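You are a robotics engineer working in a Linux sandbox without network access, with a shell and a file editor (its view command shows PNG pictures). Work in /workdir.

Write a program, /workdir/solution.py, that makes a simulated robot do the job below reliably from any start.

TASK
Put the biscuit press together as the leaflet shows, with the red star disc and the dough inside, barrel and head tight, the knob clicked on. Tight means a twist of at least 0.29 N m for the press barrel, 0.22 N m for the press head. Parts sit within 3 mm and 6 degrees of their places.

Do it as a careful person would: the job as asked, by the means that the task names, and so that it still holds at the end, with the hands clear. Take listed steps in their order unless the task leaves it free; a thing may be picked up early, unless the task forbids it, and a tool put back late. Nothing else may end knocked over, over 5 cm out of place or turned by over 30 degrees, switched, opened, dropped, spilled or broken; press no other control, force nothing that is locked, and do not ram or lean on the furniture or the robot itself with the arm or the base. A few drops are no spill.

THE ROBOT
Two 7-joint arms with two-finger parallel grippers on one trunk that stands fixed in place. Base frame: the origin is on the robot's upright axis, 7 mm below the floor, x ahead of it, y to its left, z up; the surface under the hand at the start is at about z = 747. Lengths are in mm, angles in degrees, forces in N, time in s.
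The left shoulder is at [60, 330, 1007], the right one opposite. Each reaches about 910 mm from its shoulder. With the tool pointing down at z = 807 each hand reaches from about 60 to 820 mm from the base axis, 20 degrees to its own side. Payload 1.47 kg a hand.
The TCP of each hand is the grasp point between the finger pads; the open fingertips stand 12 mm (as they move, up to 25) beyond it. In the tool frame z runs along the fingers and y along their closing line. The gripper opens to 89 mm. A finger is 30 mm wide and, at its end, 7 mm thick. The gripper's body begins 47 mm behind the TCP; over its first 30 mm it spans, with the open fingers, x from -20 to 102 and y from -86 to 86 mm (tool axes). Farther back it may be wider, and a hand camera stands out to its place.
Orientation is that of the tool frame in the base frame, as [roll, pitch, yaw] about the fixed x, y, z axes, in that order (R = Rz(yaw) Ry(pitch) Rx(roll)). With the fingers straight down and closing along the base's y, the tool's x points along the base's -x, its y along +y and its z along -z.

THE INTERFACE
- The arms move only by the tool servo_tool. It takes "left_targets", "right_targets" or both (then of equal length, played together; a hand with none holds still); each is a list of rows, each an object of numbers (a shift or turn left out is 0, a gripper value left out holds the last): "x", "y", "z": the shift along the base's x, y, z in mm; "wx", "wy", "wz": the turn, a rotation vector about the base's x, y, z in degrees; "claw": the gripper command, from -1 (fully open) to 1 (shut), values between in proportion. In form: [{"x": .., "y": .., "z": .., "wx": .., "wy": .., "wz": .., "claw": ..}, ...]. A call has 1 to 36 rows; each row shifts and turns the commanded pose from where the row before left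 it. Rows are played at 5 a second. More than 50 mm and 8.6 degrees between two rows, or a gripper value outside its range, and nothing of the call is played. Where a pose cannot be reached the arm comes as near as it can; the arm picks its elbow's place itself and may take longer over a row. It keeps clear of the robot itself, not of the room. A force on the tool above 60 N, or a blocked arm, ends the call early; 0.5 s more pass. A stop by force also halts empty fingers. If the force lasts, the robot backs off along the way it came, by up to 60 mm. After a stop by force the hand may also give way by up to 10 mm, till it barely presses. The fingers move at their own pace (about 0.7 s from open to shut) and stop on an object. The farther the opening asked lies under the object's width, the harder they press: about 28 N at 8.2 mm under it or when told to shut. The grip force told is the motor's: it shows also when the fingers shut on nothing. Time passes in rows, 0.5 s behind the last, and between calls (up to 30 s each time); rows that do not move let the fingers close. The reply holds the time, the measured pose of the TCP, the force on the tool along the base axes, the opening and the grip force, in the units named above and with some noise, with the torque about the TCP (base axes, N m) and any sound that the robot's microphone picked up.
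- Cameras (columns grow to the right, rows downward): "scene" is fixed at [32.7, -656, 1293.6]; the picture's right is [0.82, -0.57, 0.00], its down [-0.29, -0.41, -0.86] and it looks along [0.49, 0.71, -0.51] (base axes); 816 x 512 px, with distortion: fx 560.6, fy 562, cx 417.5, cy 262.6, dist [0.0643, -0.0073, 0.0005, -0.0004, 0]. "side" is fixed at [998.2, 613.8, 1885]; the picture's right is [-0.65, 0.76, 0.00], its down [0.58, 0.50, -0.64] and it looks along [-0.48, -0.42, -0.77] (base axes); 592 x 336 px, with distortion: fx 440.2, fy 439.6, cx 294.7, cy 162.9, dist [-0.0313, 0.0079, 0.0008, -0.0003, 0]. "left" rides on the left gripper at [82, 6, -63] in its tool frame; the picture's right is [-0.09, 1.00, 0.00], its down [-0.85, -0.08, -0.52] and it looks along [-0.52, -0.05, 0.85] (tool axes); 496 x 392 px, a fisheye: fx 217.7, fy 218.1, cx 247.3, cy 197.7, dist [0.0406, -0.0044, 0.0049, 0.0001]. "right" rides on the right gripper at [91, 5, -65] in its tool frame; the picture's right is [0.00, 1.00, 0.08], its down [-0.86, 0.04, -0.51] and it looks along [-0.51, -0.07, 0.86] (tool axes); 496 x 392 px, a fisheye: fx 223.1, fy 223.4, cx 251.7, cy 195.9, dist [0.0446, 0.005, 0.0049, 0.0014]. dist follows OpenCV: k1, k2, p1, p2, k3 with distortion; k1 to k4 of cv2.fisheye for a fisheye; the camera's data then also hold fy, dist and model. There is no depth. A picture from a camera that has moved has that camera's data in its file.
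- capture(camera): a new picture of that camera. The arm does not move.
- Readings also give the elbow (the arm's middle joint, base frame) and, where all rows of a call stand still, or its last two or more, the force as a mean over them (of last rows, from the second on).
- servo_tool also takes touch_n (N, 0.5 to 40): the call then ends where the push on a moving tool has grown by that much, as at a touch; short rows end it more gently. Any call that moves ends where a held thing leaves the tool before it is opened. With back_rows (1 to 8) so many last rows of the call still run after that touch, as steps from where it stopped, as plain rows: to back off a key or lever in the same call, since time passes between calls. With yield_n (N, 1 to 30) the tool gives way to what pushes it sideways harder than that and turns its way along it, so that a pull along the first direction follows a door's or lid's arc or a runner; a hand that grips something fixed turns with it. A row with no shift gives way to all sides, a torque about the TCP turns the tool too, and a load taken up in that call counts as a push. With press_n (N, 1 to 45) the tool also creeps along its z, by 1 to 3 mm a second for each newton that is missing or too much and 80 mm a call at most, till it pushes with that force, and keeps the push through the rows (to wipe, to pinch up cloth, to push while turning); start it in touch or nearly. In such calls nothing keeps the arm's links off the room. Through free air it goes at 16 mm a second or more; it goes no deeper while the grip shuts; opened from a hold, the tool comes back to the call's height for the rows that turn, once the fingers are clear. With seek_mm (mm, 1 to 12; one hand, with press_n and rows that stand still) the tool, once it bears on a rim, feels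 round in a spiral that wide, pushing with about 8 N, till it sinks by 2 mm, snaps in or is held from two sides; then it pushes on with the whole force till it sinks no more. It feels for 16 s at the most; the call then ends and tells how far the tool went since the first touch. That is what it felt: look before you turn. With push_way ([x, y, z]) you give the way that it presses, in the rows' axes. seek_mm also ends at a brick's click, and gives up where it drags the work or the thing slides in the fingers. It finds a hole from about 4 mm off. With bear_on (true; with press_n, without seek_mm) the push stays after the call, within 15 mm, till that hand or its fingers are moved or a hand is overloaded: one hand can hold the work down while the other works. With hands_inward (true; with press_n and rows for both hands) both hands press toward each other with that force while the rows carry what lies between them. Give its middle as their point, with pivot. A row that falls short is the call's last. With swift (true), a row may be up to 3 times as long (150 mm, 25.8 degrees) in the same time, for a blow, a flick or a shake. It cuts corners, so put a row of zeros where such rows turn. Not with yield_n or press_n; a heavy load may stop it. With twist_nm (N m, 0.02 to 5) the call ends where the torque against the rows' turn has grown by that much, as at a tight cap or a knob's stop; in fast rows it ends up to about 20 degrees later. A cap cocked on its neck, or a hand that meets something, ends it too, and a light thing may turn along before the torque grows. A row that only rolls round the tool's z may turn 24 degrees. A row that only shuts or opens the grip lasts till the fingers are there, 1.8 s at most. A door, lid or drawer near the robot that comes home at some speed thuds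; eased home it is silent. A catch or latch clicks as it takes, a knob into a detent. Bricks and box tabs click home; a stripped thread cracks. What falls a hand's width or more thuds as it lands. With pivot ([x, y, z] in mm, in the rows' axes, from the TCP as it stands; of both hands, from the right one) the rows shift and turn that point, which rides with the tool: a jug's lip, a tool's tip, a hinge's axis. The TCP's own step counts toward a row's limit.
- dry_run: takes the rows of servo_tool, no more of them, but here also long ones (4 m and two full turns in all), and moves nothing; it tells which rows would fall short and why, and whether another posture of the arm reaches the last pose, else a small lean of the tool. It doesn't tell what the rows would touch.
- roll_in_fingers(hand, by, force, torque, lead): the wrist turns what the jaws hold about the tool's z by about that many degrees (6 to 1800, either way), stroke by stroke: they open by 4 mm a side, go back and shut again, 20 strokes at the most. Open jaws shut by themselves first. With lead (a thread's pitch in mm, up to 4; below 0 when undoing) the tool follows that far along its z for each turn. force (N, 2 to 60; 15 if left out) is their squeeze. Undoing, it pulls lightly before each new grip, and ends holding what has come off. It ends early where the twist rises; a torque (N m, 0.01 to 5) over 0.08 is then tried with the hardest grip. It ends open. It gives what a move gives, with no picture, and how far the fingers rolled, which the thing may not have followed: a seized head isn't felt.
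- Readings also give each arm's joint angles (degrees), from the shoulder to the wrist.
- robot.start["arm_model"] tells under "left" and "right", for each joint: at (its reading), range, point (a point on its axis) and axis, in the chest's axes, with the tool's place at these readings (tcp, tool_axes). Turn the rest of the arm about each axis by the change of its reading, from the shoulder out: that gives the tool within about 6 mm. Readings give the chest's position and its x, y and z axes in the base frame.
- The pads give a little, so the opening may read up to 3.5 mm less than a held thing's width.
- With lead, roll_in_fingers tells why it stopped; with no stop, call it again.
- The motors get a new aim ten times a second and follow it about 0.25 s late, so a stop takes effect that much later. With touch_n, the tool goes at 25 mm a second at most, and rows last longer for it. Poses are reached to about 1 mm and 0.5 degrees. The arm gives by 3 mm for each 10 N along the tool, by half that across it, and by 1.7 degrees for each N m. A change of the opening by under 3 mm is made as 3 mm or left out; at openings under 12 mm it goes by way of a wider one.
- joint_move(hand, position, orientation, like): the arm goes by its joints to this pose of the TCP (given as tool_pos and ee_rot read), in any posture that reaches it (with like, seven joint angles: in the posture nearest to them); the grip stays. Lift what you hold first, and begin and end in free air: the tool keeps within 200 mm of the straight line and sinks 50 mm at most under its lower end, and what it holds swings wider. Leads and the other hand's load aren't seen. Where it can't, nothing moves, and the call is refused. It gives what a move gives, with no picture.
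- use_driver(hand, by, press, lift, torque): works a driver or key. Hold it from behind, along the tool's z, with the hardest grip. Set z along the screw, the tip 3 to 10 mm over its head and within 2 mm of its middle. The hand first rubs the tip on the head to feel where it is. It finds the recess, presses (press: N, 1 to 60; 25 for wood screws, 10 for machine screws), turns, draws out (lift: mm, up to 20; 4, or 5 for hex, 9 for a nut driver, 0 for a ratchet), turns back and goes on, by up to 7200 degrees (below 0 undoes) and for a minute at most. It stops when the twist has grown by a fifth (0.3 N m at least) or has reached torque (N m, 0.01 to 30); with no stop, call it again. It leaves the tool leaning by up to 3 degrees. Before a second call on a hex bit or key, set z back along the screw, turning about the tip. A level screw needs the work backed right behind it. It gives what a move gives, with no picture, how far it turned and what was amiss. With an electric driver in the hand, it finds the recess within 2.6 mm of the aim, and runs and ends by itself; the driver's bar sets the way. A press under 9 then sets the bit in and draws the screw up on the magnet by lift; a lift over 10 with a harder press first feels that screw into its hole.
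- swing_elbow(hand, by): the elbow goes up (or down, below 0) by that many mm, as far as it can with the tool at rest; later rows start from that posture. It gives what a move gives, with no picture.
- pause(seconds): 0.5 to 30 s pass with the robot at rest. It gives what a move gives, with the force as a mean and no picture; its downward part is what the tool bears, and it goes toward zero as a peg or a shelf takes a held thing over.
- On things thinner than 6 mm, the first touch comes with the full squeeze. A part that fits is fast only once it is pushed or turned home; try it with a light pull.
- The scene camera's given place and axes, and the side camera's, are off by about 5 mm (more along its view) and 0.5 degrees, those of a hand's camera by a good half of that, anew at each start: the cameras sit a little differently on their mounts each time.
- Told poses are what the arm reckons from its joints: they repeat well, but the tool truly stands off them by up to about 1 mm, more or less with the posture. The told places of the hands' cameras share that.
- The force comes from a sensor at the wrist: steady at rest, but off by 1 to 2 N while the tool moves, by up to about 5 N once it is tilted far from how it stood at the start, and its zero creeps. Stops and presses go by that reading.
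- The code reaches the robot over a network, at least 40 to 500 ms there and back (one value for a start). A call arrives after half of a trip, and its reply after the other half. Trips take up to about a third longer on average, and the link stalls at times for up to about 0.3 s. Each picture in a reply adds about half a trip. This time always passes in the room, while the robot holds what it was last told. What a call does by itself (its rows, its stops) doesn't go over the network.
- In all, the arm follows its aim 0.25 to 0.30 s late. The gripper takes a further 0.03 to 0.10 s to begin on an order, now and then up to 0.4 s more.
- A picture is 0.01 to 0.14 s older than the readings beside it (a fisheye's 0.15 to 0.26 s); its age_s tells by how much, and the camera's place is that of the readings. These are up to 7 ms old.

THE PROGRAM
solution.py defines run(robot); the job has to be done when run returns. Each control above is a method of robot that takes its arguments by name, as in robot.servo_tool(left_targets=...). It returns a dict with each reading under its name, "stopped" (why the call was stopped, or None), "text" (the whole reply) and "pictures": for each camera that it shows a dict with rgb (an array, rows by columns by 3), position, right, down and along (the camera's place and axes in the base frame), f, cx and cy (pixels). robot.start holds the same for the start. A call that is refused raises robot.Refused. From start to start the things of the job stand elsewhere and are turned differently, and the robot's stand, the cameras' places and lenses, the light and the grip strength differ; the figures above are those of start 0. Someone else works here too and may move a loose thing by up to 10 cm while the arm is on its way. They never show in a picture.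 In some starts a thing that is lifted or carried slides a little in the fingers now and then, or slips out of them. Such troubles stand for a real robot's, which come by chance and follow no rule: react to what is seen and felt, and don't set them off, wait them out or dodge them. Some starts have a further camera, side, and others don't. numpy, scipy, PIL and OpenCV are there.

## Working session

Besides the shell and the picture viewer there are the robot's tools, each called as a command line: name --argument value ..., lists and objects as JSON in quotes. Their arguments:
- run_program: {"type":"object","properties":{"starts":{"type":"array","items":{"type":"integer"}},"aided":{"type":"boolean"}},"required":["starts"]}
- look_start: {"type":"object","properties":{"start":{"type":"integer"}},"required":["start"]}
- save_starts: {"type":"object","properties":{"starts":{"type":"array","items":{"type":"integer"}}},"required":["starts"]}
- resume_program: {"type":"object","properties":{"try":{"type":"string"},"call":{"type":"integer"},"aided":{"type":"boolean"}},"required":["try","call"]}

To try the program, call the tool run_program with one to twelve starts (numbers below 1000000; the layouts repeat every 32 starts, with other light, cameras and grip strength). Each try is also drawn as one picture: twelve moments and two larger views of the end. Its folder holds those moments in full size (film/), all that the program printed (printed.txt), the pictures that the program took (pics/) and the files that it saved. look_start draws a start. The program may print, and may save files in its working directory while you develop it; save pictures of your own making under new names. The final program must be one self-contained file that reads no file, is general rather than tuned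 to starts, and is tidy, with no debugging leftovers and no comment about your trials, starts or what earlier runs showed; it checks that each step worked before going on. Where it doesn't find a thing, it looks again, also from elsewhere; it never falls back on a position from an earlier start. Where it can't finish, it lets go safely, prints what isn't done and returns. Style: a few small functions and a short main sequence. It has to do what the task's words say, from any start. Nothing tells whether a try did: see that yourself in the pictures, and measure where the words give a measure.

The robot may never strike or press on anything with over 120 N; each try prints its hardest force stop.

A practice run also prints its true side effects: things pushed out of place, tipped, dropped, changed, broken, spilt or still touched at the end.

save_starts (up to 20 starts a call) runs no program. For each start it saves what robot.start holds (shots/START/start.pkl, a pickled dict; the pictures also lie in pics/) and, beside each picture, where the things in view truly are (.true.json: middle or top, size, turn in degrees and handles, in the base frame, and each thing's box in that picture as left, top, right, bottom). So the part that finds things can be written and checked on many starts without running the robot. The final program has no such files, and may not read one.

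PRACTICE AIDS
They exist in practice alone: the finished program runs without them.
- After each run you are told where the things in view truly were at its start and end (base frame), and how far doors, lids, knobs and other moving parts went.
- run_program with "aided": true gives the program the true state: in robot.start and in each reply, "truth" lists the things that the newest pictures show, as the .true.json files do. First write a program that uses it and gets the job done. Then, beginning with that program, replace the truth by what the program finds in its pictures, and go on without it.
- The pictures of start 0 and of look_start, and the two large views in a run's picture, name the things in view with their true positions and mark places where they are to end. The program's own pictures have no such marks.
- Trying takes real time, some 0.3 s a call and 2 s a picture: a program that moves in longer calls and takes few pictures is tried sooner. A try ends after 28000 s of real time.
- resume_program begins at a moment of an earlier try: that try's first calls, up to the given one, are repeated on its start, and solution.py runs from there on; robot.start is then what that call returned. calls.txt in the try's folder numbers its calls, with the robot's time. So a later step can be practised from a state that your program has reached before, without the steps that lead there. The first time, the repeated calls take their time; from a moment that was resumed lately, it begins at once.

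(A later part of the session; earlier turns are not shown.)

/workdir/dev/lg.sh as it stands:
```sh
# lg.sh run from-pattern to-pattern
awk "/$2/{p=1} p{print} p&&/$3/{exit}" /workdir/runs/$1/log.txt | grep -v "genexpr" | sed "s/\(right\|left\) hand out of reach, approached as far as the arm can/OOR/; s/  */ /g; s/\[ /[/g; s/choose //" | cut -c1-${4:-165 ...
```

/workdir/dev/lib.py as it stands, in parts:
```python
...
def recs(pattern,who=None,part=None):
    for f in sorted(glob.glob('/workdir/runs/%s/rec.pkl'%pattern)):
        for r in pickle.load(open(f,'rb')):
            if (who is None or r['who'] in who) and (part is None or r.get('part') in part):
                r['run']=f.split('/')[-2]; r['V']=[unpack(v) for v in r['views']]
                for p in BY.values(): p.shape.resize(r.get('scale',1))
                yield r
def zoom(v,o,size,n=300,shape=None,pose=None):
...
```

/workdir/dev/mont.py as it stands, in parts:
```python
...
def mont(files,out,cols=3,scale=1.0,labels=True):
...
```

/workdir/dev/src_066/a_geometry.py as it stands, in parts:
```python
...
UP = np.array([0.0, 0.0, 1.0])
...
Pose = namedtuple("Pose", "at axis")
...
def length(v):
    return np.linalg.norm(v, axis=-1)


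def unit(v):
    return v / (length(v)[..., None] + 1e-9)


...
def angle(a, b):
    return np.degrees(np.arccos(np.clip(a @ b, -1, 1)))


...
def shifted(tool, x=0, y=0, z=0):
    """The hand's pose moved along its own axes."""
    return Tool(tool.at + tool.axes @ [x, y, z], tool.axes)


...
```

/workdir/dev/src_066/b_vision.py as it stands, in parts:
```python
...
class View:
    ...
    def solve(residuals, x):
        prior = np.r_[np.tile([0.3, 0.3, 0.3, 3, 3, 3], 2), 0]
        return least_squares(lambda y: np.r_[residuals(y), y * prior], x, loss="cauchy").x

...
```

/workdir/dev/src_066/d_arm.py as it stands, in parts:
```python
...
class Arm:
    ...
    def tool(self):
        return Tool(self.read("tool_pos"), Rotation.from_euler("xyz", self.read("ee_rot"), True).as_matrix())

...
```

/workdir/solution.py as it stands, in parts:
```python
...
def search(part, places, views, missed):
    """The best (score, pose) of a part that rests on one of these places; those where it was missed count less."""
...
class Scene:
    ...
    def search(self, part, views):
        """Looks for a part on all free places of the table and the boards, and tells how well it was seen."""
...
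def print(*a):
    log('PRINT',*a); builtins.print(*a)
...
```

```bash
cd /workdir && cat dev/b4.py; ls dev; ls -d runs/04[4-9]*; for r in runs/045* runs/046* runs/048* runs/049*; do echo $r; cut -c1-150 $r/log.txt | grep -v "feel\|  see\|press " | head -24; done
```

```text
import numpy as np,re
def log(*a):
    with open('log.txt','a') as f: print(*a,file=f)
def run(robot):
    S={"z":0}
    def play(rows,**k): return robot.servo_tool(right_targets=rows,**k)
    def tr(r):
        t={x['name']:x for x in r.get('truth') or []}
        return [t[n]['centre'][2] for n in('plunger knob','plunger') if n in t]
    for run_up,depth in [(u,d) for u in (20,25,30,35,40,45) for d in (8,12,16,20)]:
        r=play([{"z":-3}]*15,touch_n=2.5)
        r=play([{"z":(run_up-depth)/4}]*4+[S,{"z":-run_up},S])
        m=re.search(r'at (\d+) N',r['stopped'] or '')
        if m or r.get('heard'): log(run_up,depth,m and m.group(1),r['right_ft_force'][2],r.get('heard'),tr(r))
        play([{"z":25},S])
        if r.get('heard'): break
    z0=tr(r)[1]
    for depth in range(22,50,3):
        r=play([{"z":-3}]*15,touch_n=2.5)
        r=play([{"z":-depth/2}]*2+[S]); f=r['right_ft_force'][2]
        r=play([{"z":min(depth+4,50)},S]); log('static',depth,f,tr(r),r['left_gripper_force'])
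        if z0-tr(r)[1]>6: break
b1.py
b2.py
b3.py
b4.py
b5.py
b6.py
b7.py
b8.py
base.py
blob.py
cal1.py
cam.py
e1.py
e10.py
e11.py
e12.py
e13.py
e14.py
e2.py
e3.py
e4.py
e5.py
e6.py
e7.py
e8.py
e9.py
ed.py
kin.py
lg.sh
lib.py
log.sh
mk.sh
mk7.sh
model12.py
mont.py
p1.py
p10.py
p11.py
p12.py
p13.py
p14.py
p15.py
p2.py
p3.py
p4.py
p5.py
p6.py
p7.py
p8.py
p9.py
prep.py
q1.py
q2.py
show.py
src_051
src_053
src_063
src_066
t1.py
t10.py
t11.py
t12.py
t2.py
t3.py
t4.py
t5.py
t6.py
t7.py
t8.py
t9.py
truths.py
wrap.py
runs/044_start42
runs/045_start34
runs/046_start34
runs/047_start39
runs/047_start42
runs/047_start52
runs/047_start6
runs/048_start6
runs/049_start39
runs/045_start34
20 8 999.5 998.0 [-1.6, -1.4, 8.5] snap  [959.0, 903.0] 908.3
30 10 998.2 997.9 [-3.7, -3.1, 14.2] None  [959.0, 903.0] 908.1
40 12 998.4 998.3 [-0.4, -0.4, 2.2] None  after the stop); the commanded pose is now the measured one [959.0, 903.0] 908.4
50 12 998.4 997.6 [-3.2, -2.9, 16.1] None  [959.0, 903.0] 908.1
50 12 998.0 997.9 [0.4, 0.1, 2.9] None  after the stop); the commanded pose is now the measured one [959.0, 903.0] 908.6
50 12 998.1 997.7 [-4.1, -3.4, 16.5] None  [959.0, 903.0] 908.1
50 12 998.2 998.1 [0.2, -0.2, 1.3] None  after the stop); the commanded pose is now the measured one [959.0, 903.0] 908.4
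50 12 997.9 997.7 [-3.9, -2.4, 16.7] None  [959.0, 902.0] 908.0
50 12 998.1 997.6 [-3.7, -2.9, 16.5] None  [959.0, 902.0] 908.0
50 12 998.0 997.5 [-4.1, -2.7, 17.1] None  [959.0, 902.0] 908.1
50 12 998.1 998.1 [0.2, -0.2, 1.3] None  after the stop); the commanded pose is now the measured one [959.0, 903.0] 908.7
50 18 998.2 997.3 [-5.4, -3.5, 24.1] None  [959.0, 902.0] 908.0
50 18 998.0 997.9 [0.2, -0.3, 1.9] None  after the stop); the commanded pose is now the measured one [959.0, 903.0] 908.4
50 18 998.1 998.1 [0.0, 0.1, 2.2] None  after the stop); the commanded pose is now the measured one [959.0, 903.0] 908.4
50 18 998.0 997.4 [-5.1, -3.3, 24.2] None  [959.0, 902.0] 907.9
50 24 998.2 998.0 [-0.5, -1.2, 2.3] None  after the stop); the commanded pose is now the measured one [959.0, 903.0] 908.3
50 24 997.9 996.5 [-4.3, -3.3, 30.6] None  [958.0, 901.0] 907.7
150 10 997.1 997.0 [0.4, 0.5, 1.2] None  after the stop); the commanded pose is now the measured one [958.0, 902.0] 908.1
150 10 997.1 996.8 [-0.7, 0.0, 11.6] None  [958.0, 902.0] 907.9
150 10 997.2 997.0 [-0.5, -0.3, 1.7] None  after the stop); the commanded pose is now the measured one [958.0, 902.0] 908.2
150 15 997.2 997.1 [-0.7, 0.2, 0.9] None  after the stop); the commanded pose is now the measured one [958.0, 902.0] 908.2
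150 15 997.2 996.3 [-2.9, -1.3, 18.6] None  [958.0, 901.0] 907.8
150 15 997.1 996.9 [-0.6, 0.5, 1.7] None  after the stop); the commanded pose is now the measured one [958.0, 902.0] 908.2
runs/046_start34
20 12 [] static 15.2 [959.0, 902.0]
30 12 [] static 15.8 [959.0, 902.0]
30 20 [] static 26.1 [958.0, 902.0]
40 12 [60, 79, 82, 84] static 16.1 [958.0, 902.0]
40 24 [60, 60] static 31.7 [957.0, 901.0]
50 12 [] static 16.4 [957.0, 901.0]
50 18 [78, 82, 92, 96, 99, 102] static 23.9 [957.0, 900.0]
50 24 [75, 80, 87] static 31.6 [956.0, 900.0]
80 12 [76, 86, 98, 104] static 14.9 [955.0, 899.0]
100 12 [92, 97, 98, 102, 108, 125] static 14.7 [955.0, 899.0]
150 10 [] static 12.5 [955.0, 898.0]
150 15 [74, 80] static 19.0 [954.0, 898.0]
runs/048_start6
20 12 None 15.5 snap [936.0, 883.0]
static 22 31.4 [937.0, 884.0] 28.0
static 25 35.3 [937.0, 884.0] 28.1
static 28 38.9 [936.0, 883.0] 27.6
static 31 43.7 [936.0, 883.0] 27.4
static 34 44.2 [933.0, 880.0] 28.0
static 37 51.3 [932.0, 879.0] 27.8
static 40 55.4 [929.0, 876.0] 27.5
runs/049_start39
20 8 None 10.5 snap [949.0, 896.0]
static 22 30.7 [949.0, 896.0] 27.9
static 25 34.0 [949.0, 896.0] 27.2
static 28 39.1 [949.0, 896.0] 27.9
static 31 43.5 [949.0, 896.0] 27.8
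static 34 48.1 [949.0, 896.0] 27.8
static 37 50.9 [949.0, 895.0] 27.8
static 40 55.1 [949.0, 896.0] 28.0
static 43 1.8 [948.0, 895.0] 27.8
static 46 0.4 [948.0, 895.0] 28.1
static 49 3.3 [948.0, 895.0] 27.8
```

```bash
cd /workdir && cat > dev/b9.py <<'E'
import numpy as np,re
def log(*a):
    with open('log.txt','a') as f: print(*a,file=f)
def run(robot):
    S={"z":0}
    def play(rows,**k): return robot.servo_tool(right_targets=rows,**k)
    for stroke in [20,24,28]+[32]*10+[36]*16:
        r=play([{"z":-3}]*15+[S],touch_n=2.5); z=r['right_tool_pos'][2]
        r=play([{"z":stroke-12},S,S,{"z":-stroke},S,S,{"z":16},S])
        m=re.search(r'(\d+) N',r['stopped'] or '')
        log(stroke,z,m and m.group(1),r.get('heard'))
E
cp dev/b9.py solution.py; grep -n "^71[4-7] " runs/066_start123/calls.txt
```

```text
714:714 1357.8 s servo_tool
715:715 1359.8 s servo_tool
716:716 1362.0 s servo_tool
717:717 1364.6 s servo_tool
```

resume_program --try "066_start123" --call 715

```text
start 123: the program ran to its end; ended at 1472 s after 58 calls; force stops 0; side effects: press plunger is still touched; press collar is still touched; press knob is still touched; picture: runs/067_start123/film.png
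truly, at the start (base frame, mm): press foot ring middle [488.0, -50.0, 759.0], turned 119.0 degrees; star disc middle [466.0, 276.0, 776.0], turned -111.0 degrees; sealing ring middle [523.0, 203.0, 774.0], turned 79.0 degrees; dough log middle [646.0, 238.0, 786.0], turned 100.0 degrees; plunger middle [485.0, -286.0, 795.0], turned 47.0 degrees; stop collar middle [329.0, -331.0, 753.0], turned -42.0 degrees; press barrel middle [650.0, 110.0, 777.0], turned 18.0 degrees; press head middle [500.0, -533.0, 769.0], turned -127.0 degrees; plunger knob middle [330.0, -269.0, 759.0], turned 156.0 degrees; diamond disc middle [442.0, 226.0, 776.0], turned -112.0 degrees; plunger stand middle [467.0, -464.0, 758.0], turned -103.0 degrees; disc stand middle [543.0, 248.0, 760.0], turned -112.0 degrees; biscuit press leaflet middle [799.0, -260.0, 879.0], turned -104.0 degrees; flower disc middle [485.0, 334.0, 776.0], turned -112.0 degrees
truly, at the end (base frame, mm): press foot ring middle [487.0, -56.0, 759.0], turned 121.0 degrees; star disc middle [487.0, -57.0, 758.0], turned -110.0 degrees; sealing ring middle [487.0, -57.0, 762.0], turned 85.0 degrees; dough log middle [486.0, -57.0, 785.0], turned 52.0 degrees; plunger middle [487.0, -56.0, 875.0], turned 46.0 degrees; stop collar middle [487.0, -56.0, 874.0], turned -72.0 degrees; press barrel middle [487.0, -56.0, 812.0], turned 164.0 degrees; press head middle [487.0, -56.0, 858.0], turned -27.0 degrees; plunger knob middle [487.0, -57.0, 928.0], turned 156.0 degrees; diamond disc middle [442.0, 226.0, 776.0], turned -112.0 degrees; disc stand middle [543.0, 248.0, 760.0], turned -112.0 degrees; biscuit press leaflet middle [799.0, -260.0, 879.0], turned -104.0 degrees; flower disc middle [485.0, 334.0,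 776.0], turned -112.0 degrees; plunger stand middle [467.0, -464.0, 758.0], turned -103.0 degrees
```

```bash
cd /workdir && cat $(ls -d runs/067*)/log.txt | tr '\n' ';'; echo; sh dev/lg.sh 066_start127 "see pick knob" "Stopped" | grep -v "press is_seated" | sed 's/err \[nan[ na]*\]//; s/held  *-1//' | head -90
```

```text
20 986.8 None None;24 986.3 None None;28 985.4 None None;32 983.8 None None;32 981.8 None snap;32 979.5 None None;32 977.4 None None;32 975.3 None None;32 973.4 None None;32 970.9 None None;32 969.6 None None;32 967.9 None None;32 966.2 None None;36 965.9 None None;36 965.9 None None;36 965.6 None None;36 965.5 None None;36 965.6 None None;36 965.5 None None;36 965.5 None None;36 965.5 None None;36 965.5 None None;36 965.4 None None;36 965.6 None None;36 965.6 None None;36 965.4 None None;36 965.4 None None;36 965.4 None None;36 965.4 None None;
 614 1230 see pick knob s 0.75 oc 0.00 d [3.8 -1.8 0.5]  tilt 0/-1
 614 1230 plan_grasp cost -0.1 [346.3 -45.1 780.7] x [-0.5 -0.9 0. ] z [0. 0. -1.] [53.6 37.6] gaps [8. 12. 13.]
 621 1245 see pick knob s 0.71 oc 0.00 d [0.4 1. -1.3]  tilt 0/-1
 622 1251 feel False short [-1.3 -0. 0.1]
 623 1252 grip True 37.6 37.2 28.0
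 624 1255 hover cost -0.5 [425.6 -5.4 986.3] x [0.3 -1. -0. ] z [-0. 0. -1.] [50.2] gaps [30. 30. 30.]
 625 1257 servo right [355.5, -30.3, 954.6] F [-0.5, 1.2, -0.1] row 7 (right hand): the held thing left the tool {'heard': 'thud'}
 626 1259 PRINT the knob: it slipped from the fingers
 634 1270 UNSEEN is_seated knob s -0.00 oc 0.50 d [0. 0. 0.]  tilt 0/-1
 648 1294 SEARCH knob 4 0.83 [282.9 -41.4 757.1] [nan nan nan] tilt 179/-1
 648 1294 PRINT set the knob on: it was not in its place
 648 1294 plan_grasp cost 12.9 [287.4 -50.4 771.3] x [-0.2 0.5 0.8] z [-0.4 0.7 -0.6] [53.4 37.4] gaps [1.1 9.9 30. ]
 656 1313 see pick knob s 0.89 oc 0.00 d [0.4 0.1 0.1]  tilt 180/-1
 656 1313 plan_grasp cost 11.8 [286. -51.1 771.3] x [-0.1 0.6 0.8] z [-0.2 0.8 -0.6] [53.4 37.4] gaps [1.7 9.6 30. ]
 662 1323 see pick knob s 0.88 oc 0.00 d [0.2 -0.6 2.5]  tilt 180/-1
 663 1329 feel False short [0.2 -0.1 -0.1]
 664 1331 grip True 37.4 37.6 27.9
 668 1352 feel True short [0.3 0.2 6.7] 
 670 1356 PRINT set the knob on: it was laid down to be taken by its top
 671 1358 plan_grasp cost 4.6 [550.3 -338.8 778.4] x [-0. -0.6 0.8] z [-0. -0.8 -0.6] [53.6 37.6] gaps [7.9 20.2 30. ]
 679 1372 see pick knob s 0.36 oc 0.00 d [13.9 -11.1 4.8]  tilt 73/-1
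 679 1372 plan_grasp cost 5.0 [567.9 -352.2 785.9] x [-0.1 -0.7 0.7] z [-0.1 -0.7 -0.7] [53.6 37.6] gaps [14.5 24.6 30. ]
 685 1382 see pick knob s 0.51 oc 0.00 d [1.3 -3.1 -3.2]  tilt 61/-1
 686 1387 feel False short [-1.4 -0.1 -1.1]
 687 1389 grip False 37.6 0.0 22.2
 689 1393 PRINT set the knob on: the fingers did not get round it
 690 1395 plan_grasp cost 8.0 [567.9 -352.2 785.9] x [-0.1 -0.7 0.7] z [-0.1 -0.7 -0.7] [53.6 37.6] gaps [1. 14.5 24.6]
 696 1404 see pick knob s 0.53 oc 0.00 d [4.2 -10.8 -9.4]  tilt 58/-1
 696 1404 plan_grasp cost 8.5 [573.5 -368.5 781.1] x [-0.3 -0.8 0.5] z [-0.2 -0.4 -0.9] [53.6 37.6] gaps [0.5 9.2 25.5]
 702 1414 see pick knob s 0.43 oc 0.00 d [-1.6 -0.5 0. ]  tilt 47/-1
 703 1420 feel False short [1.2 0.2 0.2]
 704 1421 grip False 37.6 18.0 28.2
 706 1425 PRINT set the knob on: the fingers did not get round it
 707 1427 plan_grasp cost 11.5 [573.5 -368.5 781.1] x [-0.3 -0.8 0.5] z [-0.2 -0.4 -0.9] [53.6 37.6] gaps [0.5 1. 9.2]
 713 1436 see pick knob s 0.58 oc 0.00 d [-1.3 -2.8 -6.4]  tilt 0/-1
 713 1436 plan_grasp cost 0.3 [567.1 -385.8 776.4] x [1. 0. 0.] z [0. 0. -1.] [53.6 37.6] gaps [7.6 8.7 9.3]
 720 1450 see pick knob s 0.76 oc 0.00 d [1.3 -0.4 4.9]  tilt 0/-1
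 738 1483 SEARCH knob 4 0.79 [565.5 -385.6 760.7] [nan nan nan] tilt 62/-1
 738 1483 PRINT set the knob on: it was not where it had been
 738 1483 plan_grasp cost 14.6 [582.3 -388.3 781. ] x [0.8 -0.1 -0.5] z [-0.5 0.1 -0.8] [53.6 37.6] gaps [1.8 9. 14.4]
 741 1492 servo right [591.4, -445.5, 975.4] F [-1.4, 2.1, -2.0] {'OOR': 'row 3 (row 3: the arm is stretched; short by 11.0 mm and 0.0 degrees)'}
 744 1496 servo right [598.1, -408.9, 972.6] F [-1.4, 1.6, -1.6] {'OOR': 'row 2 (row 2: the arm is stretched; short by 37.0 mm and 0.0 degrees)'}
 746 1498 see pick knob s 0.72 oc 0.00 d [0.3 -0. 1.6]  tilt 69/-1
 746 1498 plan_grasp cost 15.7 [584.6 -388.8 780.6] x [0.8 -0.1 -0.6] z [-0.6 0.1 -0.8] [53.6 37.6] gaps [1.6 8.9 15.9]
 747 1500 servo right [598.0, -409.3, 972.8] F [-1.0, 1.5, -1.6] {'OOR': 'row 1 (row 1: the arm is stretched; short by 0.0 mm and 6.0 degrees)'}
 748 1501 servo right [598.7, -408.3, 971.9] F [-1.2, 1.3, -1.8] {'OOR': 'row 1 (row 1: the arm is stretched; short by 26.0 mm and 0.0 degrees)'}
 752 1507 see pick knob s 0.84 oc 0.00 d [-0.5 0.8 -0.6]  tilt 75/-1
 753 1512 feel False short [0.6 0.9 -0.8]
 754 1514 grip True 37.6 37.2 28.1
 755 1516 servo right [590.4, -390.1, 821.7] F [-1.4, 1.9, -1.4] row 5 (right hand): the held thing left the tool 
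 756 1518 PRINT the knob: it slipped from the fingers
 764 1532 UNSEEN is_seated knob s -0.01 oc 0.49 d [0. 0. 0.]  tilt 0/-1
 780 1560 SEARCH knob 4 0.92 [608.8 -396.8 756.3] [nan nan nan] tilt 179/-1
 780 1560 PRINT set the knob on: it was not in its place
 780 1560 plan_grasp cost 14.2 [600.3 -391.1 770.4] x [0.5 -0.3 0.8] z [0.7 -0.5 -0.6] [53.4 37.4] gaps [0.7 8.5 17.1]
 788 1579 see pick knob s 0.89 oc 0.00 d [-0.4 0.1 1.2]  tilt 180/-1
 788 1579 plan_grasp cost 12.5 [601.3 -389.6 771.7] x [0.4 -0.4 0.8] z [0.6 -0.6 -0.6] [53.4 37.4] gaps [2.1 10.3 13.7]
 794 1589 see pick knob s 1.00 oc 0.00 d [-0.2 -0. 0.8]  tilt 180/-1
 795 1594 feel False short [-0.1 0.4 0.6]
 796 1597 grip True 37.4 37.6 27.8
 800 1615 feel True short [0.2 0.8 6.7] 
 802 1618 PRINT set the knob on: it was laid down to be taken by its top
 803 1620 plan_grasp cost 4.7 [614. -291.1 778.3] x [0.3 -0.6 0.8] z [0.4 -0.7 -0.6] [53.6 37.6] gaps [7.8 14. 16.9]
 811 1635 UNSEEN pick knob s 0.01 oc 0.50 d [0. 0. 0.]  tilt 80/-1
 828 1664 SEARCH knob 4 0.55 [661.6 -319.5 754.4] [nan nan nan] tilt 11/-1
 828 1664 PRINT set the knob on: it was not where it had been
 828 1664 PRINT Stopped, as 8 attempts failed. Not done: set the knob on, click the knob on, check the press.
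```

```bash
cd /workdir && cat > dev/t13.py <<'E'
import glob,re,numpy as np,collections
S=collections.defaultdict(list)
for f in sorted(glob.glob('runs/05[1-4]_*/log.txt')+glob.glob('runs/06[3-6]_*/log.txt')):
    L=[l for l in open(f) if 'genexpr' not in l and 'servo' not in l and 'REFUSED' not in l and 'FOLDED' not in l and 'joint' not in l]
    for i,l in enumerate(L):
        m=re.search(r'see pick (.*) s ([-\d.]+) oc ([\d.]+) d \[(.*?)\]',l)
        if m and i+1<len(L) and 'plan_grasp' in L[i+1]:
            nxt=next((x for x in L[i+1:] if 'grip True' in x or 'PRINT' in x),'')
            S[m[1]].append((float(m[2]),np.linalg.norm([float(x) for x in m[4].split()]),'grip True' in nxt,f.split('/')[1][-8:]+':'+l.split()[0]))
for k,v in S.items():
    ok=np.array([x[:2] for x in v if x[2]])
    print(k,len(ok),'s',np.sort(ok[:,0])[:6],'d',np.sort(ok[:,1])[-6:].round(1),'\n   fails',[(x[0],round(x[1])) for x in v if not x[2]])
E
python3 dev/t13.py; sh dev/lg.sh 066_start130 "colour sealing" "colour sealing ring oc 0.0" | sed 's/err \[nan[ na]*\]//; s/held  *-1//' | head -24;  grep -B3 -A1 "60 N" runs/066_start121/log.txt | cut -c1-200; sh dev/lg.sh 066_start128 "snap" "round it" | tail -5
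```

```text
star disc 64 s [0.9  0.93 0.93 0.93 0.93 0.95] d [3.  3.  3.  3.5 3.9 9.1] 
   fails [(0.83, 1), (0.8, 1), (0.84, 6), (1.12, 1), (1.07, 2)]
sealing ring 67 s [0.81 1.02 1.02 1.03 1.04 1.05] d [2.6 3.1 3.3 3.4 4.5 6.2] 
   fails [(1.1, 1), (1.09, 2), (1.09, 1), (0.8, 2), (0.75, 11)]
barrel 87 s [0.5  0.54 0.57 0.57 0.58 0.63] d [ 8.8  9.2 11.8 16.5 17.1 17.6] 
   fails [(1.06, 1), (0.37, 9)]
dough 55 s [0.57 0.58 0.62 0.63 0.65 0.7 ] d [1.8 1.9 2.3 2.5 2.5 5.6] 
   fails [(0.96, 1), (0.74, 1), (0.81, 1)]
plunger 54 s [0.57 0.7  0.75 0.76 0.81 0.83] d [2.4 2.7 3.1 3.2 3.7 3.9] 
   fails []
head 55 s [0.52 0.53 0.67 0.72 0.77 0.79] d [2.8 2.9 4.8 6.3 8.5 9.9] 
   fails [(0.95, 1), (0.55, 4), (0.66, 8), (1.04, 1), (0.62, 6), (0.6, 10), (0.39, 5), (0.94, 6)]
collar 53 s [0.8  0.8  0.81 0.84 0.85 0.85] d [1.2 1.3 1.4 1.6 1.6 2. ] 
   fails [(1.01, 1), (0.98, 1), (0.96, 1), (1.06, 0)]
knob 56 s [0.57 0.67 0.72 0.73 0.74 0.74] d [3.3 3.3 3.9 4.2 7.5 8.1] 
   fails [(0.77, 1), (0.92, 1), (0.36, 18), (0.53, 15), (0.58, 7)]
foot ring 38 s [0.66 0.68 0.69 0.71 0.72 0.73] d [2.  2.2 2.2 2.3 2.4 3. ] 
   fails [(0.7, 2), (0.83, 2), (0.81, 1), (0.82, 2)]
 147 237 colour sealing ring oc 0.32 [18. -35. -42.]  -1
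 162 258 SEARCH sealing ring 4 0.41 [484. 6. 768.9] [nan nan nan] tilt 3/-1
 217 341 SEARCH sealing ring 20 0.43 [483.4 5.7 767.5] [nan nan nan] tilt 10/-1
 217 341 PRINT put the sealing ring in: it was not in its place
 217 341 plan_grasp cost 15.9 [487. 5.9 789.1] x [-0.5 0.8 0.1] z [-0.2 -0. -1. ] [62.4 46.4] gaps [-1.8 4.1 17.1]
 225 357 see pick sealing ring s 0.80 oc 0.12 d [0.9 0.9 2. ]  tilt 0/-1
 225 357 plan_grasp cost 14.2 [484.3 15.9 795. ] x [0. -0.6 0.8] z [0. -0.8 -0.6] [62.4 46.4] gaps [-0. 9.1 25.9]
 232 374 see pick sealing ring s 0.91 oc 0.04 d [-1. 1.1 3.6]  tilt 0/-1
 233 379 feel False short [-0.1 -0.2 0.7]
 234 380 servo left [485.2, 15.2, 795.6] F [0.6, 0.4, 0.8] row 2 (left hand): the held thing left the tool 
 239 388 grip False 46.4 42.8 0.0
 241 391 PRINT put the sealing ring in: the fingers did not get round it
 242 393 plan_grasp cost 15.7 [475. 6.6 795. ] x [0.6 0. 0.8] z [0.8 0. -0.6] [62.4 46.4] gaps [-0.4 8.8 14.2]
 250 409 see pick sealing ring s 0.75 oc 0.33 d [-11.1 -0.7 -0.6]  tilt 0/-1
 250 409 plan_grasp cost 8.5 [473.2 5.9 790.9] x [0.7 0.7 0. ] z [0. 0. -1.] [62.4 46.4] gaps [-1. 9. 9.7]
 257 420 see pick sealing ring s 0.68 oc 0.46 d [-2.1 -1.3 -1.4]  tilt 0/-1
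 258 425 feel False short [0. -0.5 -0.5]
 260 429 grip False 46.4 56.9 27.8
 262 432 PRINT put the sealing ring in: the fingers did not get round it
 263 433 plan_grasp cost 9.5 [473.2 5.9 788.4] x [-0.5 0.9 0. ] z [0. 0. -1.] [53.4 46.4] gaps [-0.8 1.6 7.2]
 271 445 see pick sealing ring s 0.81 oc 0.09 d [0.8 -0. 1.6]  tilt 0/-1
 271 445 plan_grasp cost 8.5 [473.9 5.9 792.5] x [0.7 -0.7 0. ] z [0. 0. -1.] [62.4 46.4] gaps [-0.1 2.5 11.3]
 278 458 see pick sealing ring s 0.81 oc 0.11 d [0.5 -2.9 3. ]  tilt 0/-1
 279 462 feel False short [-0.1 0.4 0.9]
 673 1216   feel True  short [ 0.2 -0.3 27.7]
 674 1219      servo right [414.3, -51.5, 989.9] F [0.2, 1.3, -0.3]  {'heard': 'snap'}
 674 1219   tap {'z': 19} [nan nan nan] (array([nan, nan, nan]), -1) [412.8, -40.4, 899.5] [ 0.2  1.3 -0.3]
 675 1220      servo right [414.5, -51.5, 990.0] F [0.3, 1.4, -0.2] row 2 (left hand): the force on the tool passed its limit at 60 N (the readings are from after the stop) 
 675 1220   feel True row 2 (left hand): the force on the tool passed its limit at 60 N (the readings are from after the stop) short [ 0.1 -0.4 31. ]
 684 1232   press take_top 2 0.32 d [1.3 1. ] err [nan nan] rod [nan nan] -1
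 709 1254 feel True short [0.1 0.9 26.8]
 718 1267 press take_top 2 0.19 d [0.5 5.3] err [nan nan] rod [nan nan] -1
 721 1271 press take_top 1 0.14 d [0.5 -0.2] err [nan nan] rod [nan nan] -1
 723 1276 feel True short [-0.1 0.3 5.7]
 725 1279 PRINT click the knob on: the fingers did not get round it
```

```bash
cd /workdir && sh dev/lg.sh 066_start130 "scene table" "colour sealing" | sed 's/err \[nan[ na]*\]//; s/held  *-1//' | sed -n '1p;12,40p';  sh dev/lg.sh 066_start130 " 279 462" "colour sealing" | sed 's/err \[nan[ na]*\]//; s/held  *-1//'; cat dev/show.py
```

```text
 54 74 scene table 743.5 scale 1.03 {'left': array([-0.3, 3.6, 0.2, -0.2, -0.3, -0.1]), 'right': array([1.5, 2.7, 1.5, -0.1, -0.1, 0.1])} true table None
 62 85 see stand_foot foot ring s 0.68 oc 0.00 d [0.9 -0.2 -0.6]  tilt 0/-1
 62 85 plan_grasp cost 1.8 [284.8 334.9 792.1] x [0.2 1. -0. ] z [-0. -0. -1.] [62.4 46.4] gaps [10. 16.6 19.6]
 70 102 see pick star disc s 1.14 oc 0.00 d [0.3 -0.7 0.1]  tilt 0/-1
 70 102 plan_grasp cost 1.8 [285.1 334. 792.1] x [0.3 1. 0. ] z [0. 0. -1.] [62.4 46.4] gaps [10.3 17.4 18. ]
 76 111 see pick star disc s 1.02 oc 0.00 d [-0. -0.7 -0.7]  tilt 0/-1
 77 116 feel False short [0.8 -0.3 0.5]
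 78 118 grip True 46.4 45.1 27.8
 79 120 hover cost -0.5 [483.5 6.5 792.9] x [0.3 1. -0. ] z [-0. -0. -1.] [58.1] gaps [28. 30. 30.]
 85 129 press hover 2 0.45 d [-0.5 0.5] 
 88 133 see check_hold star disc s 0.96 oc 0.00 d [0.5 -1.7 -1. ]  tilt 0/-1
 88 133 press hover 1 0.31 d [0.6 -0.2] 
 89 136 feel True short [0.4 -0.4 23.8] 
 99 149 press is_seated 2 0.53 d [0.6 -0.5] 
 102 159 feel True short [0.1 -0.5 5. ]
 103 160 colour star disc oc 0.00 [113. 7. -139.]  -1
 104 162 plan_grasp cost 0.7 [361.7 285.8 791. ] x [0.6 0.8 -0.1] z [-0.1 -0. -1. ] [62.4 46.4] gaps [6.9 8.7 16.7]
 112 173 see pick sealing ring s 1.17 oc 0.00 d [0.5 -0.6 1.3]  tilt 0/-1
 112 173 plan_grasp cost -0.4 [360.8 284.7 792.3] x [0. 1. 0.] z [0. 0. -1.] [62.4 46.4] gaps [10.5 13.6 20.2]
 119 184 see pick sealing ring s 1.07 oc 0.00 d [0.5 -0.4 -1.8]  tilt 0/-1
 120 189 feel False short [0.4 0.1 -0.1]
 122 193 grip True 46.4 45.1 19.1
 123 195 hover cost -0.5 [483.6 6.7 792.4] x [0.3 1. 0. ] z [0. 0. -1.] [58.1] gaps [27.5 30. 30. ]
 129 204 press hover 2 0.41 d [-0.1 0.6] 
 132 208 see check_hold sealing ring s 0.92 oc 0.00 d [0.5 -2.3 -3.7]  tilt 0/-1
 132 208 press hover 1 0.27 d [0.1 -0. ] 
 134 213 feel True short [0.5 0.5 17.3] 
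 143 225 press is_seated 2 0.49 d [0.5 -0.8] 
 146 235 feel True short [-0.1 -0.1 5. ]
 147 237 colour sealing ring oc 0.32 [18. -35. -42.]  -1
 279 462 feel False short [-0.1 0.4 0.9]
 282 468 grip True 46.4 42.8 0.9
 283 470 hover cost 0.2 [484.3 6.3 795.9] x [-1. 0.3 0. ] z [0. 0. -1.] [55.8] gaps [9. 12.9 30. ]
 290 482 press hover 2 0.52 d [-8. 1.5] 
 294 488 see check_hold sealing ring s 0.64 oc 0.39 d [-5.5 1.6 -17.7]  tilt 3/-1
 294 488 press hover 1 0.25 d [1.5 -0.8] 
 297 494 feel True short [0.1 0.6 0.9] 
 308 514 press is_seated 2 0.51 d [0.6 -1.4] 
 311 524 feel True short [-0.2 -0.2 5. ]
 312 525 colour sealing ring oc 0.00 [-29. -30. -4.]  -1
from lib import *
ims=[]
for a in sys.argv[1:]:
    run,ns=a.split(':'); ns=[int(x) for x in ns.split(',')]
    for r in recs(run):
        if r.get('n') in ns and 'guess' in r:
            p=BY[r['part']]; pose=Pose(*(r['result'] or r['guess']))
            for v in r['V']:
                ims.append(zoom(v,pose.at,max(p.shape.height*1.4,p.shape.radius*3.5,50),300,p.shape,pose)); cv2.putText(ims[-1],'%s %d %s'%(r['run'][4:],r['n'],r['who']),(3,12),0,.45,(0,255,255),1)
mont(ims,'/workdir/v/s.png',min(5,len(ims)))
```

```bash
cd /workdir/dev && python3 show.py 066_start130:103,132,147,225,271
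```

```text
(no output)
```

View /workdir/v/s.png

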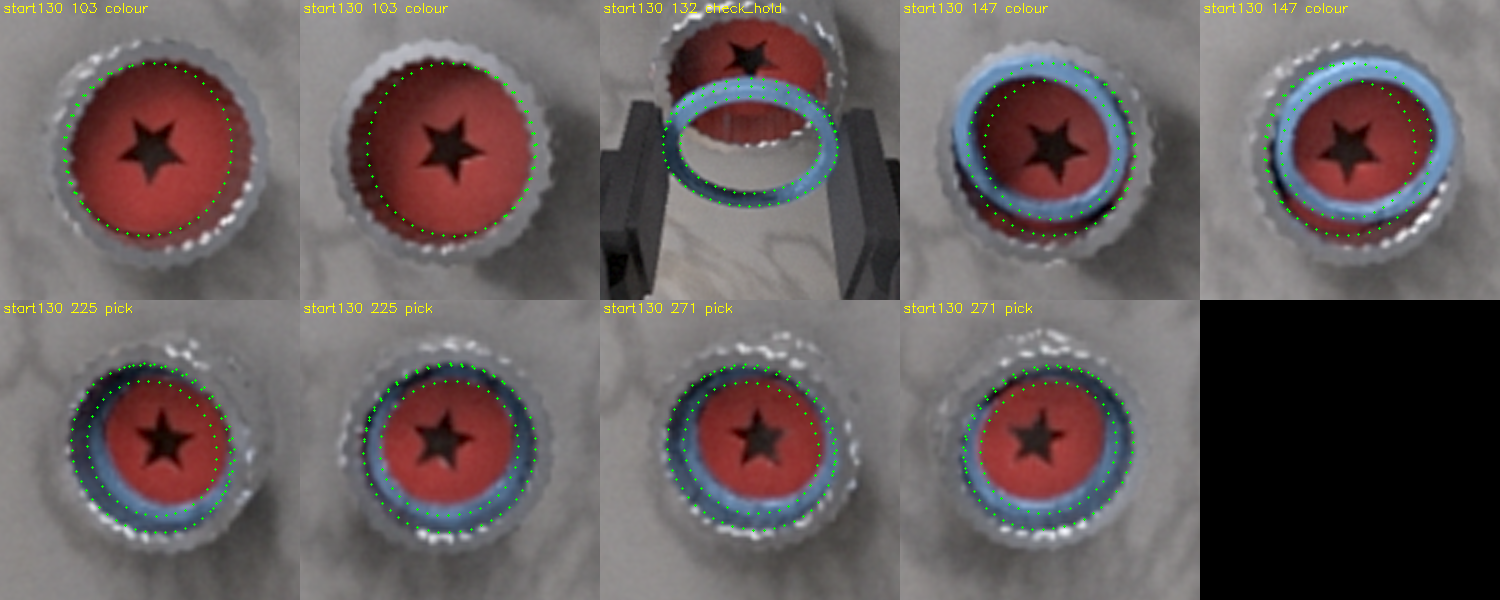

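```bash
cd /workdir && sh dev/lg.sh 066_start128 "see pick dough" "colour dough" | sed 's/err \[nan[ na]*\]//; s/held  *-1//' | head -24; cd dev; cat > t16.py <<'E'
from lib import *
ims=[]
run,lo,hi,z=sys.argv[1],int(sys.argv[2]),int(sys.argv[3]),float(sys.argv[4])
for r in recs(run,['press']):
    if lo<=r['n']<=hi:
        for v in r['V']:
            ims.append(zoom(v,r['found']+UP*z,130,240)); cv2.putText(ims[-1],'%d'%r['n'],(3,12),0,.45,(0,255,255),1)
mont(ims,'/workdir/v/s.png',min(6,len(ims)))
E
n=$(grep "check_hold dough" ../runs/066_start128/log.txt | awk '{print $1}'); python3 t16.py 066_start128 $n $((n+28)) 130
```

```text
 331 581 see pick dough s 0.98 oc 0.00 d [-0.5 0.1 0.8]  tilt 92/-1
 331 581 plan_grasp cost 4.2 [309.4 346. 782.3] x [-0.7 -0.5 0.5] z [-0.4 -0.3 -0.8] [51. 35.] gaps [7.3 24.9 30. ]
 337 589 see pick dough s 1.01 oc 0.00 d [-0.4 -0.1 3.6]  tilt 89/-1
 338 594 feel False short [0. 0.1 0.3]
 340 598 grip True 35.0 32.0 1.1
 341 600 hover cost -1.1 [427.8 9.5 908. ] x [0.1 0.5 -0.9] z [-0.2 -0.8 -0.5] [45.] gaps [30. 30. 30.]
 349 616 press hover 2 0.48 d [1.7 0.5] 
 352 620 see check_hold dough s 0.97 oc 0.00 d [1.5 4.5 -1.9]  tilt 0/-1
 352 620 press hover 1 0.50 d [-0.2 -1.5] 
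 354 626 feel True short [-0.3 -0.6 106.2] 
 356 630 feel True short [1. 0.3 97.3] 
 367 646 press is_seated 2 0.28 d [-1.8 0.5] 
 370 653 feel True short [0.6 -0.3 58.9]
 371 654 PRINT look at the dough: it hung in the barrel's mouth
 378 667 press is_seated 2 0.26 d [0.1 -0.6] 
 381 674 feel True short [-0.4 -0.2 59.8]
 382 675 PRINT look at the dough: it hung in the barrel's mouth
 389 684 press is_seated 2 0.37 d [0.4 -0.1] 
 392 695 feel False short [-0.1 -0.5 -0.1]
 393 696 colour dough oc 0.00 [10. 31. -25.]  -1
```

View /workdir/v/s.png

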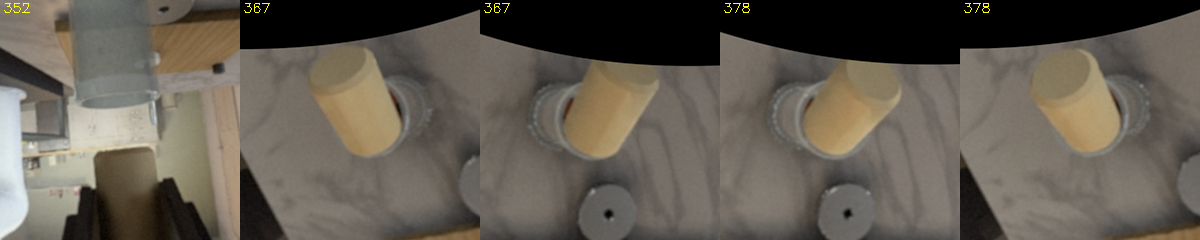

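```bash
cd /workdir/dev && cat > t17.py <<'E'
from lib import *
for r in recs('0[456][1-7]_*',['check_hold']):
    if r['result'] is None or np.isnan(r['true'][0]): continue
    v=r['V'][0]; A=v.tool.axes; g=r['guess'][0]; d=(r['result'][0]-g)@A; t=(r['true']-g)@A
    lean=angle(-A[:,2],r['guess'][1])
    if length(d)>3.3 or length(t)>3.3 or (r['part']=='dough' and lean>20): print(r['run'][:3],r['run'][9:],r['part'][:6],'lean %.0f'%lean,'seen',d,'true',t,'ang %.0f'%angle(r['result'][1],r['guess'][1]),r['tilt'])
E
python3 t17.py | sed 's/  */ /g; s/\[ /[/g' | sort -k3,3 -s
```

```text
051 65 barrel lean 53 seen [-5. 0.4 0.5] true [0.6 0.5 -1.3] ang 0 179
051 73 barrel lean 50 seen [-1.2 -0.1 3.6] true [1. 0.3 0.1] ang 1 0
051 77 barrel lean 60 seen [4.1 0.2 1.2] true [4.4 -0. -0.4] ang 0 178
051 85 barrel lean 50 seen [3.2 0.4 2.9] true [2.2 -0.2 4. ] ang 2 2
051 88 barrel lean 50 seen [9.1 -0.1 3.7] true [9.7 0.4 2.8] ang 5 173
051 88 barrel lean 50 seen [4. 0.4 2.2] true [3.9 -0.4 1.6] ang 0 1
052 79 barrel lean 50 seen [3.5 -0.9 1. ] true [4.1 -0.6 -1.7] ang 0 0
052 87 barrel lean 50 seen [2.3 0.4 2.9] true [2.7 0.3 2.1] ang 0 179
063 96 barrel lean 50 seen [1.5 0.1 4. ] true [3. 0.5 4. ] ang 4 4
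065 107 barrel lean 50 seen [2.9 1.3 -0.9] true [2.3 0.7 -0.8] ang 0 1
065 109 barrel lean 50 seen [8. 0.5 3.2] true [8.4 0.2 2.5] ang 0 1
065 114 barrel lean 50 seen [2.1 0.5 3.4] true [2.3 -0. 2.5] ang 9 10
047 39 collar lean 0 seen [0. 0.4 -4.7] true [0.7 -0.6 -4.7] ang 0 0
052 67 collar lean 0 seen [-2.9 0.2 1.8] true [-1.3 -0.1 0.3] ang 0 0
043 55 dough lean 50 seen [2.4 1.2 -2.9] true [-0.7 0.1 2.7] ang 0 178
043 62 dough lean 50 seen [2.9 0.3 -3.8] true [0.2 -1.1 1.4] ang 0 179
051 65 dough lean 0 seen [0.7 -0. 5.5] true [0.4 -0.4 6.8] ang 0 0
051 82 dough lean 0 seen [1. 0.6 1.3] true [0.6 -0. 3.3] ang 0 0
052 87 dough lean 50 seen [2.9 0.4 -2.8] true [-0.2 0. 1.8] ang 0 180
052 94 dough lean 50 seen [2.4 0.4 -0.4] true [-0.6 -0.3 2.9] ang 9 174
063 96 dough lean 60 seen [0.7 0.2 0. ] true [-0.1 0.3 1.2] ang 0 178
065 101 dough lean 0 seen [0.7 0.5 3.5] true [-0.9 -0.2 4.5] ang 0 0
065 112 dough lean 50 seen [3.4 0.2 -3. ] true [0.8 -0.3 0.8] ang 0 0
065 114 dough lean 50 seen [3.8 1.5 -2.4] true [0.3 -0.1 3. ] ang 0 179
065 119 dough lean 50 seen [4.6 0.1 -5.6] true [-1. 0.2 1. ] ang 8 179
043 49 head lean 40 seen [4.6 -0.1 -6.4] true [1.9 -0.4 -2. ] ang 0 1
043 49 head lean 40 seen [-2. 0.4 1. ] true [-3.5 -0.2 4.8] ang 0 2
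043 49 head lean 40 seen [-4.7 0.8 1.4] true [-3.2 0.6 4.2] ang 1 5
047 52 head lean 0 seen [-0.1 0.8 4.4] true [-0.3 -0.1 4.6] ang 0 0
052 66 head lean 0 seen [-4.1 0.5 5. ] true [1.4 0. 0.4] ang 0 180
052 66 head lean 0 seen [-3.9 0.5 0.5] true [2.3 -0.6 -4.9] ang 0 180
052 87 head lean 0 seen [-1.8 0.7 -5.4] true [-0.7 0.3 -5.2] ang 5 7
047 52 knob lean 15 seen [3.2 0.9 -2.8] true [-0. -0.6 0.5] ang 3 8
051 75 knob lean 0 seen [-3.2 1.2 0.3] true [-1.8 0.2 -0.7] ang 0 1
063 116 knob lean 15 seen [2.1 0.1 -2.8] true [-1.4 -0.1 1.3] ang 0 6
054 71 plunge lean 0 seen [-0.5 0.2 4.8] true [0.7 0.5 5.4] ang 0 0
054 84 plunge lean 0 seen [0.3 0.9 2.8] true [0.8 0.2 3.9] ang 0 0
063 84 plunge lean 0 seen [-0.3 0.5 3.2] true [-0.3 -0. 4.1] ang 0 0
043 51 sealin lean 0 seen [-2.5 0.3 3.5] true [-0.2 -0.3 1.8] ang 0 0
043 55 sealin lean 0 seen [-1.8 1.1 2.8] true [-0.3 0.2 1.2] ang 0 1
043 62 sealin lean 0 seen [-2.2 0.3 4. ] true [1.4 -0.6 1.8] ang 0 1
047 6 sealin lean 0 seen [-2.4 0.1 4. ] true [-0.4 -0.3 0.5] ang 0 0
052 66 sealin lean 0 seen [-2.1 0.6 2.8] true [1. 0.3 1.6] ang 0 1
052 80 sealin lean 0 seen [-1.5 1.1 4.2] true [0.3 0.4 2.2] ang 0 0
052 87 sealin lean 0 seen [-1.7 0.5 3.6] true [-0.7 0.2 1.4] ang 0 0
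054 74 sealin lean 0 seen [-2.6 0. 2.9] true [-0.8 0.3 -0.1] ang 0 0
054 93 sealin lean 0 seen [-2.8 0.6 4.4] true [-0.3 -0.2 2.1] ang 0 0
063 116 sealin lean 0 seen [-2.2 0.6 2.9] true [-0.7 -0.5 1. ] ang 0 0
063 81 sealin lean 0 seen [-2.4 -0.1 3.4] true [0.2 0.2 2.2] ang 0 0
063 92 sealin lean 0 seen [-3. 0.2 3.4] true [-0.1 0.5 0.3] ang 0 1
063 96 sealin lean 0 seen [12.7 -0.1 9.9] true [77.1 -58.7 51.2] ang 6 0
063 96 sealin lean 0 seen [-2.5 0.6 3.4] true [-0.4 0.2 1.5] ang 0 0
063 99 sealin lean 0 seen [2.5 0.3 -2.5] true [-1.2 -0.4 0.4] ang 0 1
064 100 sealin lean 0 seen [-2. 0.6 6. ] true [-1.6 0. 2.8] ang 0 0
064 97 sealin lean 0 seen [-1.3 0.1 5.3] true [-0.3 -0.3 3.2] ang 0 0
065 104 sealin lean 0 seen [-2.4 0.8 3.5] true [0.4 -0.5 1.1] ang 0 1
065 105 sealin lean 0 seen [-2. 0.5 3.8] true [-0.3 -0.9 0.3] ang 0 0
065 119 sealin lean 0 seen [-2.1 0.1 4.8] true [0.1 0.2 2.8] ang 0 0
043 39 star d lean 0 seen [-1.3 1.3 -4. ] true [0.8 -0.5 -4.9] ang 0 0
043 39 star d lean 0 seen [-0.2 1.8 -3.5] true [1.9 0.2 -5.3] ang 0 0
043 39 star d lean 0 seen [-0.1 1.6 -8.9] true [1.9 0.2 -9.6] ang 0 0
043 52 star d lean 0 seen [-2.3 1.1 -5.4] true [-2. -0.7 -6.3] ang 0 0
043 52 star d lean 0 seen [0.3 0.9 -4.5] true [0.7 -0.9 -5.4] ang 0 1
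043 52 star d lean 0 seen [0.2 1. -4.2] true [0.5 -0.5 -4.7] ang 0 1
051 65 star d lean 0 seen [-2. 0.2 -2.6] true [0.2 -0.4 -4.2] ang 0 1
052 66 star d lean 0 seen [-1.8 0.9 -3.1] true [0.6 -0.2 -4.2] ang 0 1
052 79 star d lean 0 seen [-1.7 -0.4 -2. ] true [0.4 0.1 -5. ] ang 0 1
064 97 star d lean 0 seen [-2.1 0.7 3.5] true [-0.6 -0. 1.3] ang 0 0
```

```bash
cd /workdir/dev && cat > t17.py <<'E'
from lib import *
import collections
E=collections.defaultdict(list)
for r in recs('0[456][1-7]_*',['check_hold']):
    if r['result'] is None or np.isnan(r['true'][0]) or r['run'][:3]=='043': continue
    v=r['V'][0]; A=v.tool.axes; e=Pose(*r['guess']); p=Pose(*r['result']); T=r['true']
    if length(T-e.at)>20: continue
    level=unit(np.cross(A[:,1],UP)); ang=angle(p.axis,e.axis)
    old=p.at if length(p.at-e.at)>4 or ang>4 else e.at
    sight=unit(p.at-v.eye)
    swung=e.at+(p.axis-e.axis)*((e.at-shifted(v.tool,z=18).at)@e.axis)
    likely,doubt=np.diag([2,2,25]),0.5*np.eye(3)+16*np.outer(sight,sight)
    new=swung+likely@np.linalg.solve(likely+doubt,p.at-swung)
    gated=new if length(new-e.at)>2.5 or ang>4 else e.at
    E[r['part']].append([[(x-T)@level,(x-T)[2]] for x in(e.at,old,new,gated)])
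for k,v in E.items():
    v=np.array(v); print('%-12s'%k,len(v),'H rms',np.sqrt((v[...,0]**2).mean(0)),'max',abs(v[...,0]).max(0),'V rms',np.sqrt((v[...,1]**2).mean(0)),'max',abs(v[...,1]).max(0))
E
python3 t17.py
```

```text
star disc    48 H rms [0.5 0.6 0.5 0.6] max [1.5 1.5 1.2 1.5] V rms [1.5 1.5 0.8 1. ] max [5.  5.  2.  2.2]
sealing ring 47 H rms [0.7 1.2 0.7 0.7] max [1.6 2.9 1.6 1.6] V rms [1.4 1.6 1.  1.1] max [3.2 3.5 2.4 2.2]
barrel       67 H rms [1.4 1.2 1.5 1.5] max [4.1 4.  5.1 5.1] V rms [2.1 1.1 0.9 0.9] max [9.2 5.6 4.6 4.6]
dough        44 H rms [0.8 2.1 1.  0.9] max [2.6 8.7 3.6 3.6] V rms [1.8 1.5 0.9 1.4] max [6.8 4.5 2.  3.3]
plunger      44 H rms [0.7 0.7 0.7 0.7] max [1.9 1.9 1.9 1.9] V rms [1.7 1.5 1.2 1.3] max [5.5 4.1 2.9 2.9]
head         45 H rms [0.8 1.1 0.8 0.7] max [2.5 5.5 3.1 2.3] V rms [1.8 1.6 0.9 1.5] max [5.2 4.9 2.8 4.9]
collar       43 H rms [0.7 0.7 0.6 0.7] max [1.9 1.9 1.7 1.9] V rms [0.9 0.6 0.6 0.6] max [4.7 1.6 1.6 1.6]
knob         44 H rms [0.7 1.  0.7 0.7] max [2.3 4.  2.  2.3] V rms [0.9 1.  0.9 0.9] max [2.3 2.7 2.3 2.3]
```

```bash
cd /workdir/dev && cat >> t17.py <<'E'
v=np.array(E['barrel'])[:,:3,0]; print(v[abs(v).max(1)>2].T, v.mean(0))
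E
python3 t17.py | tail -3; cd ..; sh dev/lg.sh 066_start129 "check_hold barrel" "did not go" | sed 's/err \[nan[ na]*\]//; s/held  *-1//'; grep -h "hook depth" runs/05[1-4]*/log.txt runs/06[3-6]*/log.txt | awk '{print $5}' | sort -n | tr '\n' ' '
```

```text
[[ 2.2  2.5 -2.3  4.1 -1.8  3.   4.  -2.9  2.7  2.   3.5  2.4 -0.4]
 [ 2.2  1.5 -2.3  1.1  0.9  3.   4.  -2.9  2.7  2.   0.8  2.4  0.8]
 [ 2.2  2.5 -2.1  5.1 -3.4  2.9  3.8 -1.7  2.5  1.7  3.1  2.2  2.2]] [0.3 0.3 0.3]
 182 290 see check_hold barrel s 0.72 oc 0.00 d [3.7 8.1 -0.8]  tilt 9/-1
 182 290 press hover 1 0.43 d [-0.1 -0.8] 
 185 296 feel True short [0.4 -0.2 12.9] 
 188 300 feel True short [0. 0.9 4.4] 
 188 300 hook depth 0.0
 191 306 feel True short [-0.1 -0.4 12.9] 
 194 310 feel True short [-0.4 -0.5 3.1] 
 194 310 hook depth 0.0
 198 336 feel True short [0.8 0.3 22. ] 
 200 339 PRINT set the barrel on: it did not go in
0.0 0.0 0.0 0.2 0.9 1.7 1.9 1.9 2.0 2.0 2.1 2.2 2.4 2.4 2.4 2.4 2.5 2.5 2.6 2.6 2.7 2.7 2.7 2.7 2.7 2.8 2.8 2.8 2.8 2.9 2.9 2.9 3.0 3.0 3.0 3.1 3.1 3.2 3.2 3.2 3.3 3.3 3.3 3.3 3.4 3.5 3.5 3.6 3.6 3.7 3.7 3.7 3.8 3.8 4.0 4.3 7.9 8.2 8.3 8.3 8.4 8.5 8.5 8.6 8.6 8.6 8.6 8.6 8.7 8.7 8.7 8.7 8.7 8.8 8.8 8.8 9.0 9.0 9.2 9.2 
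```

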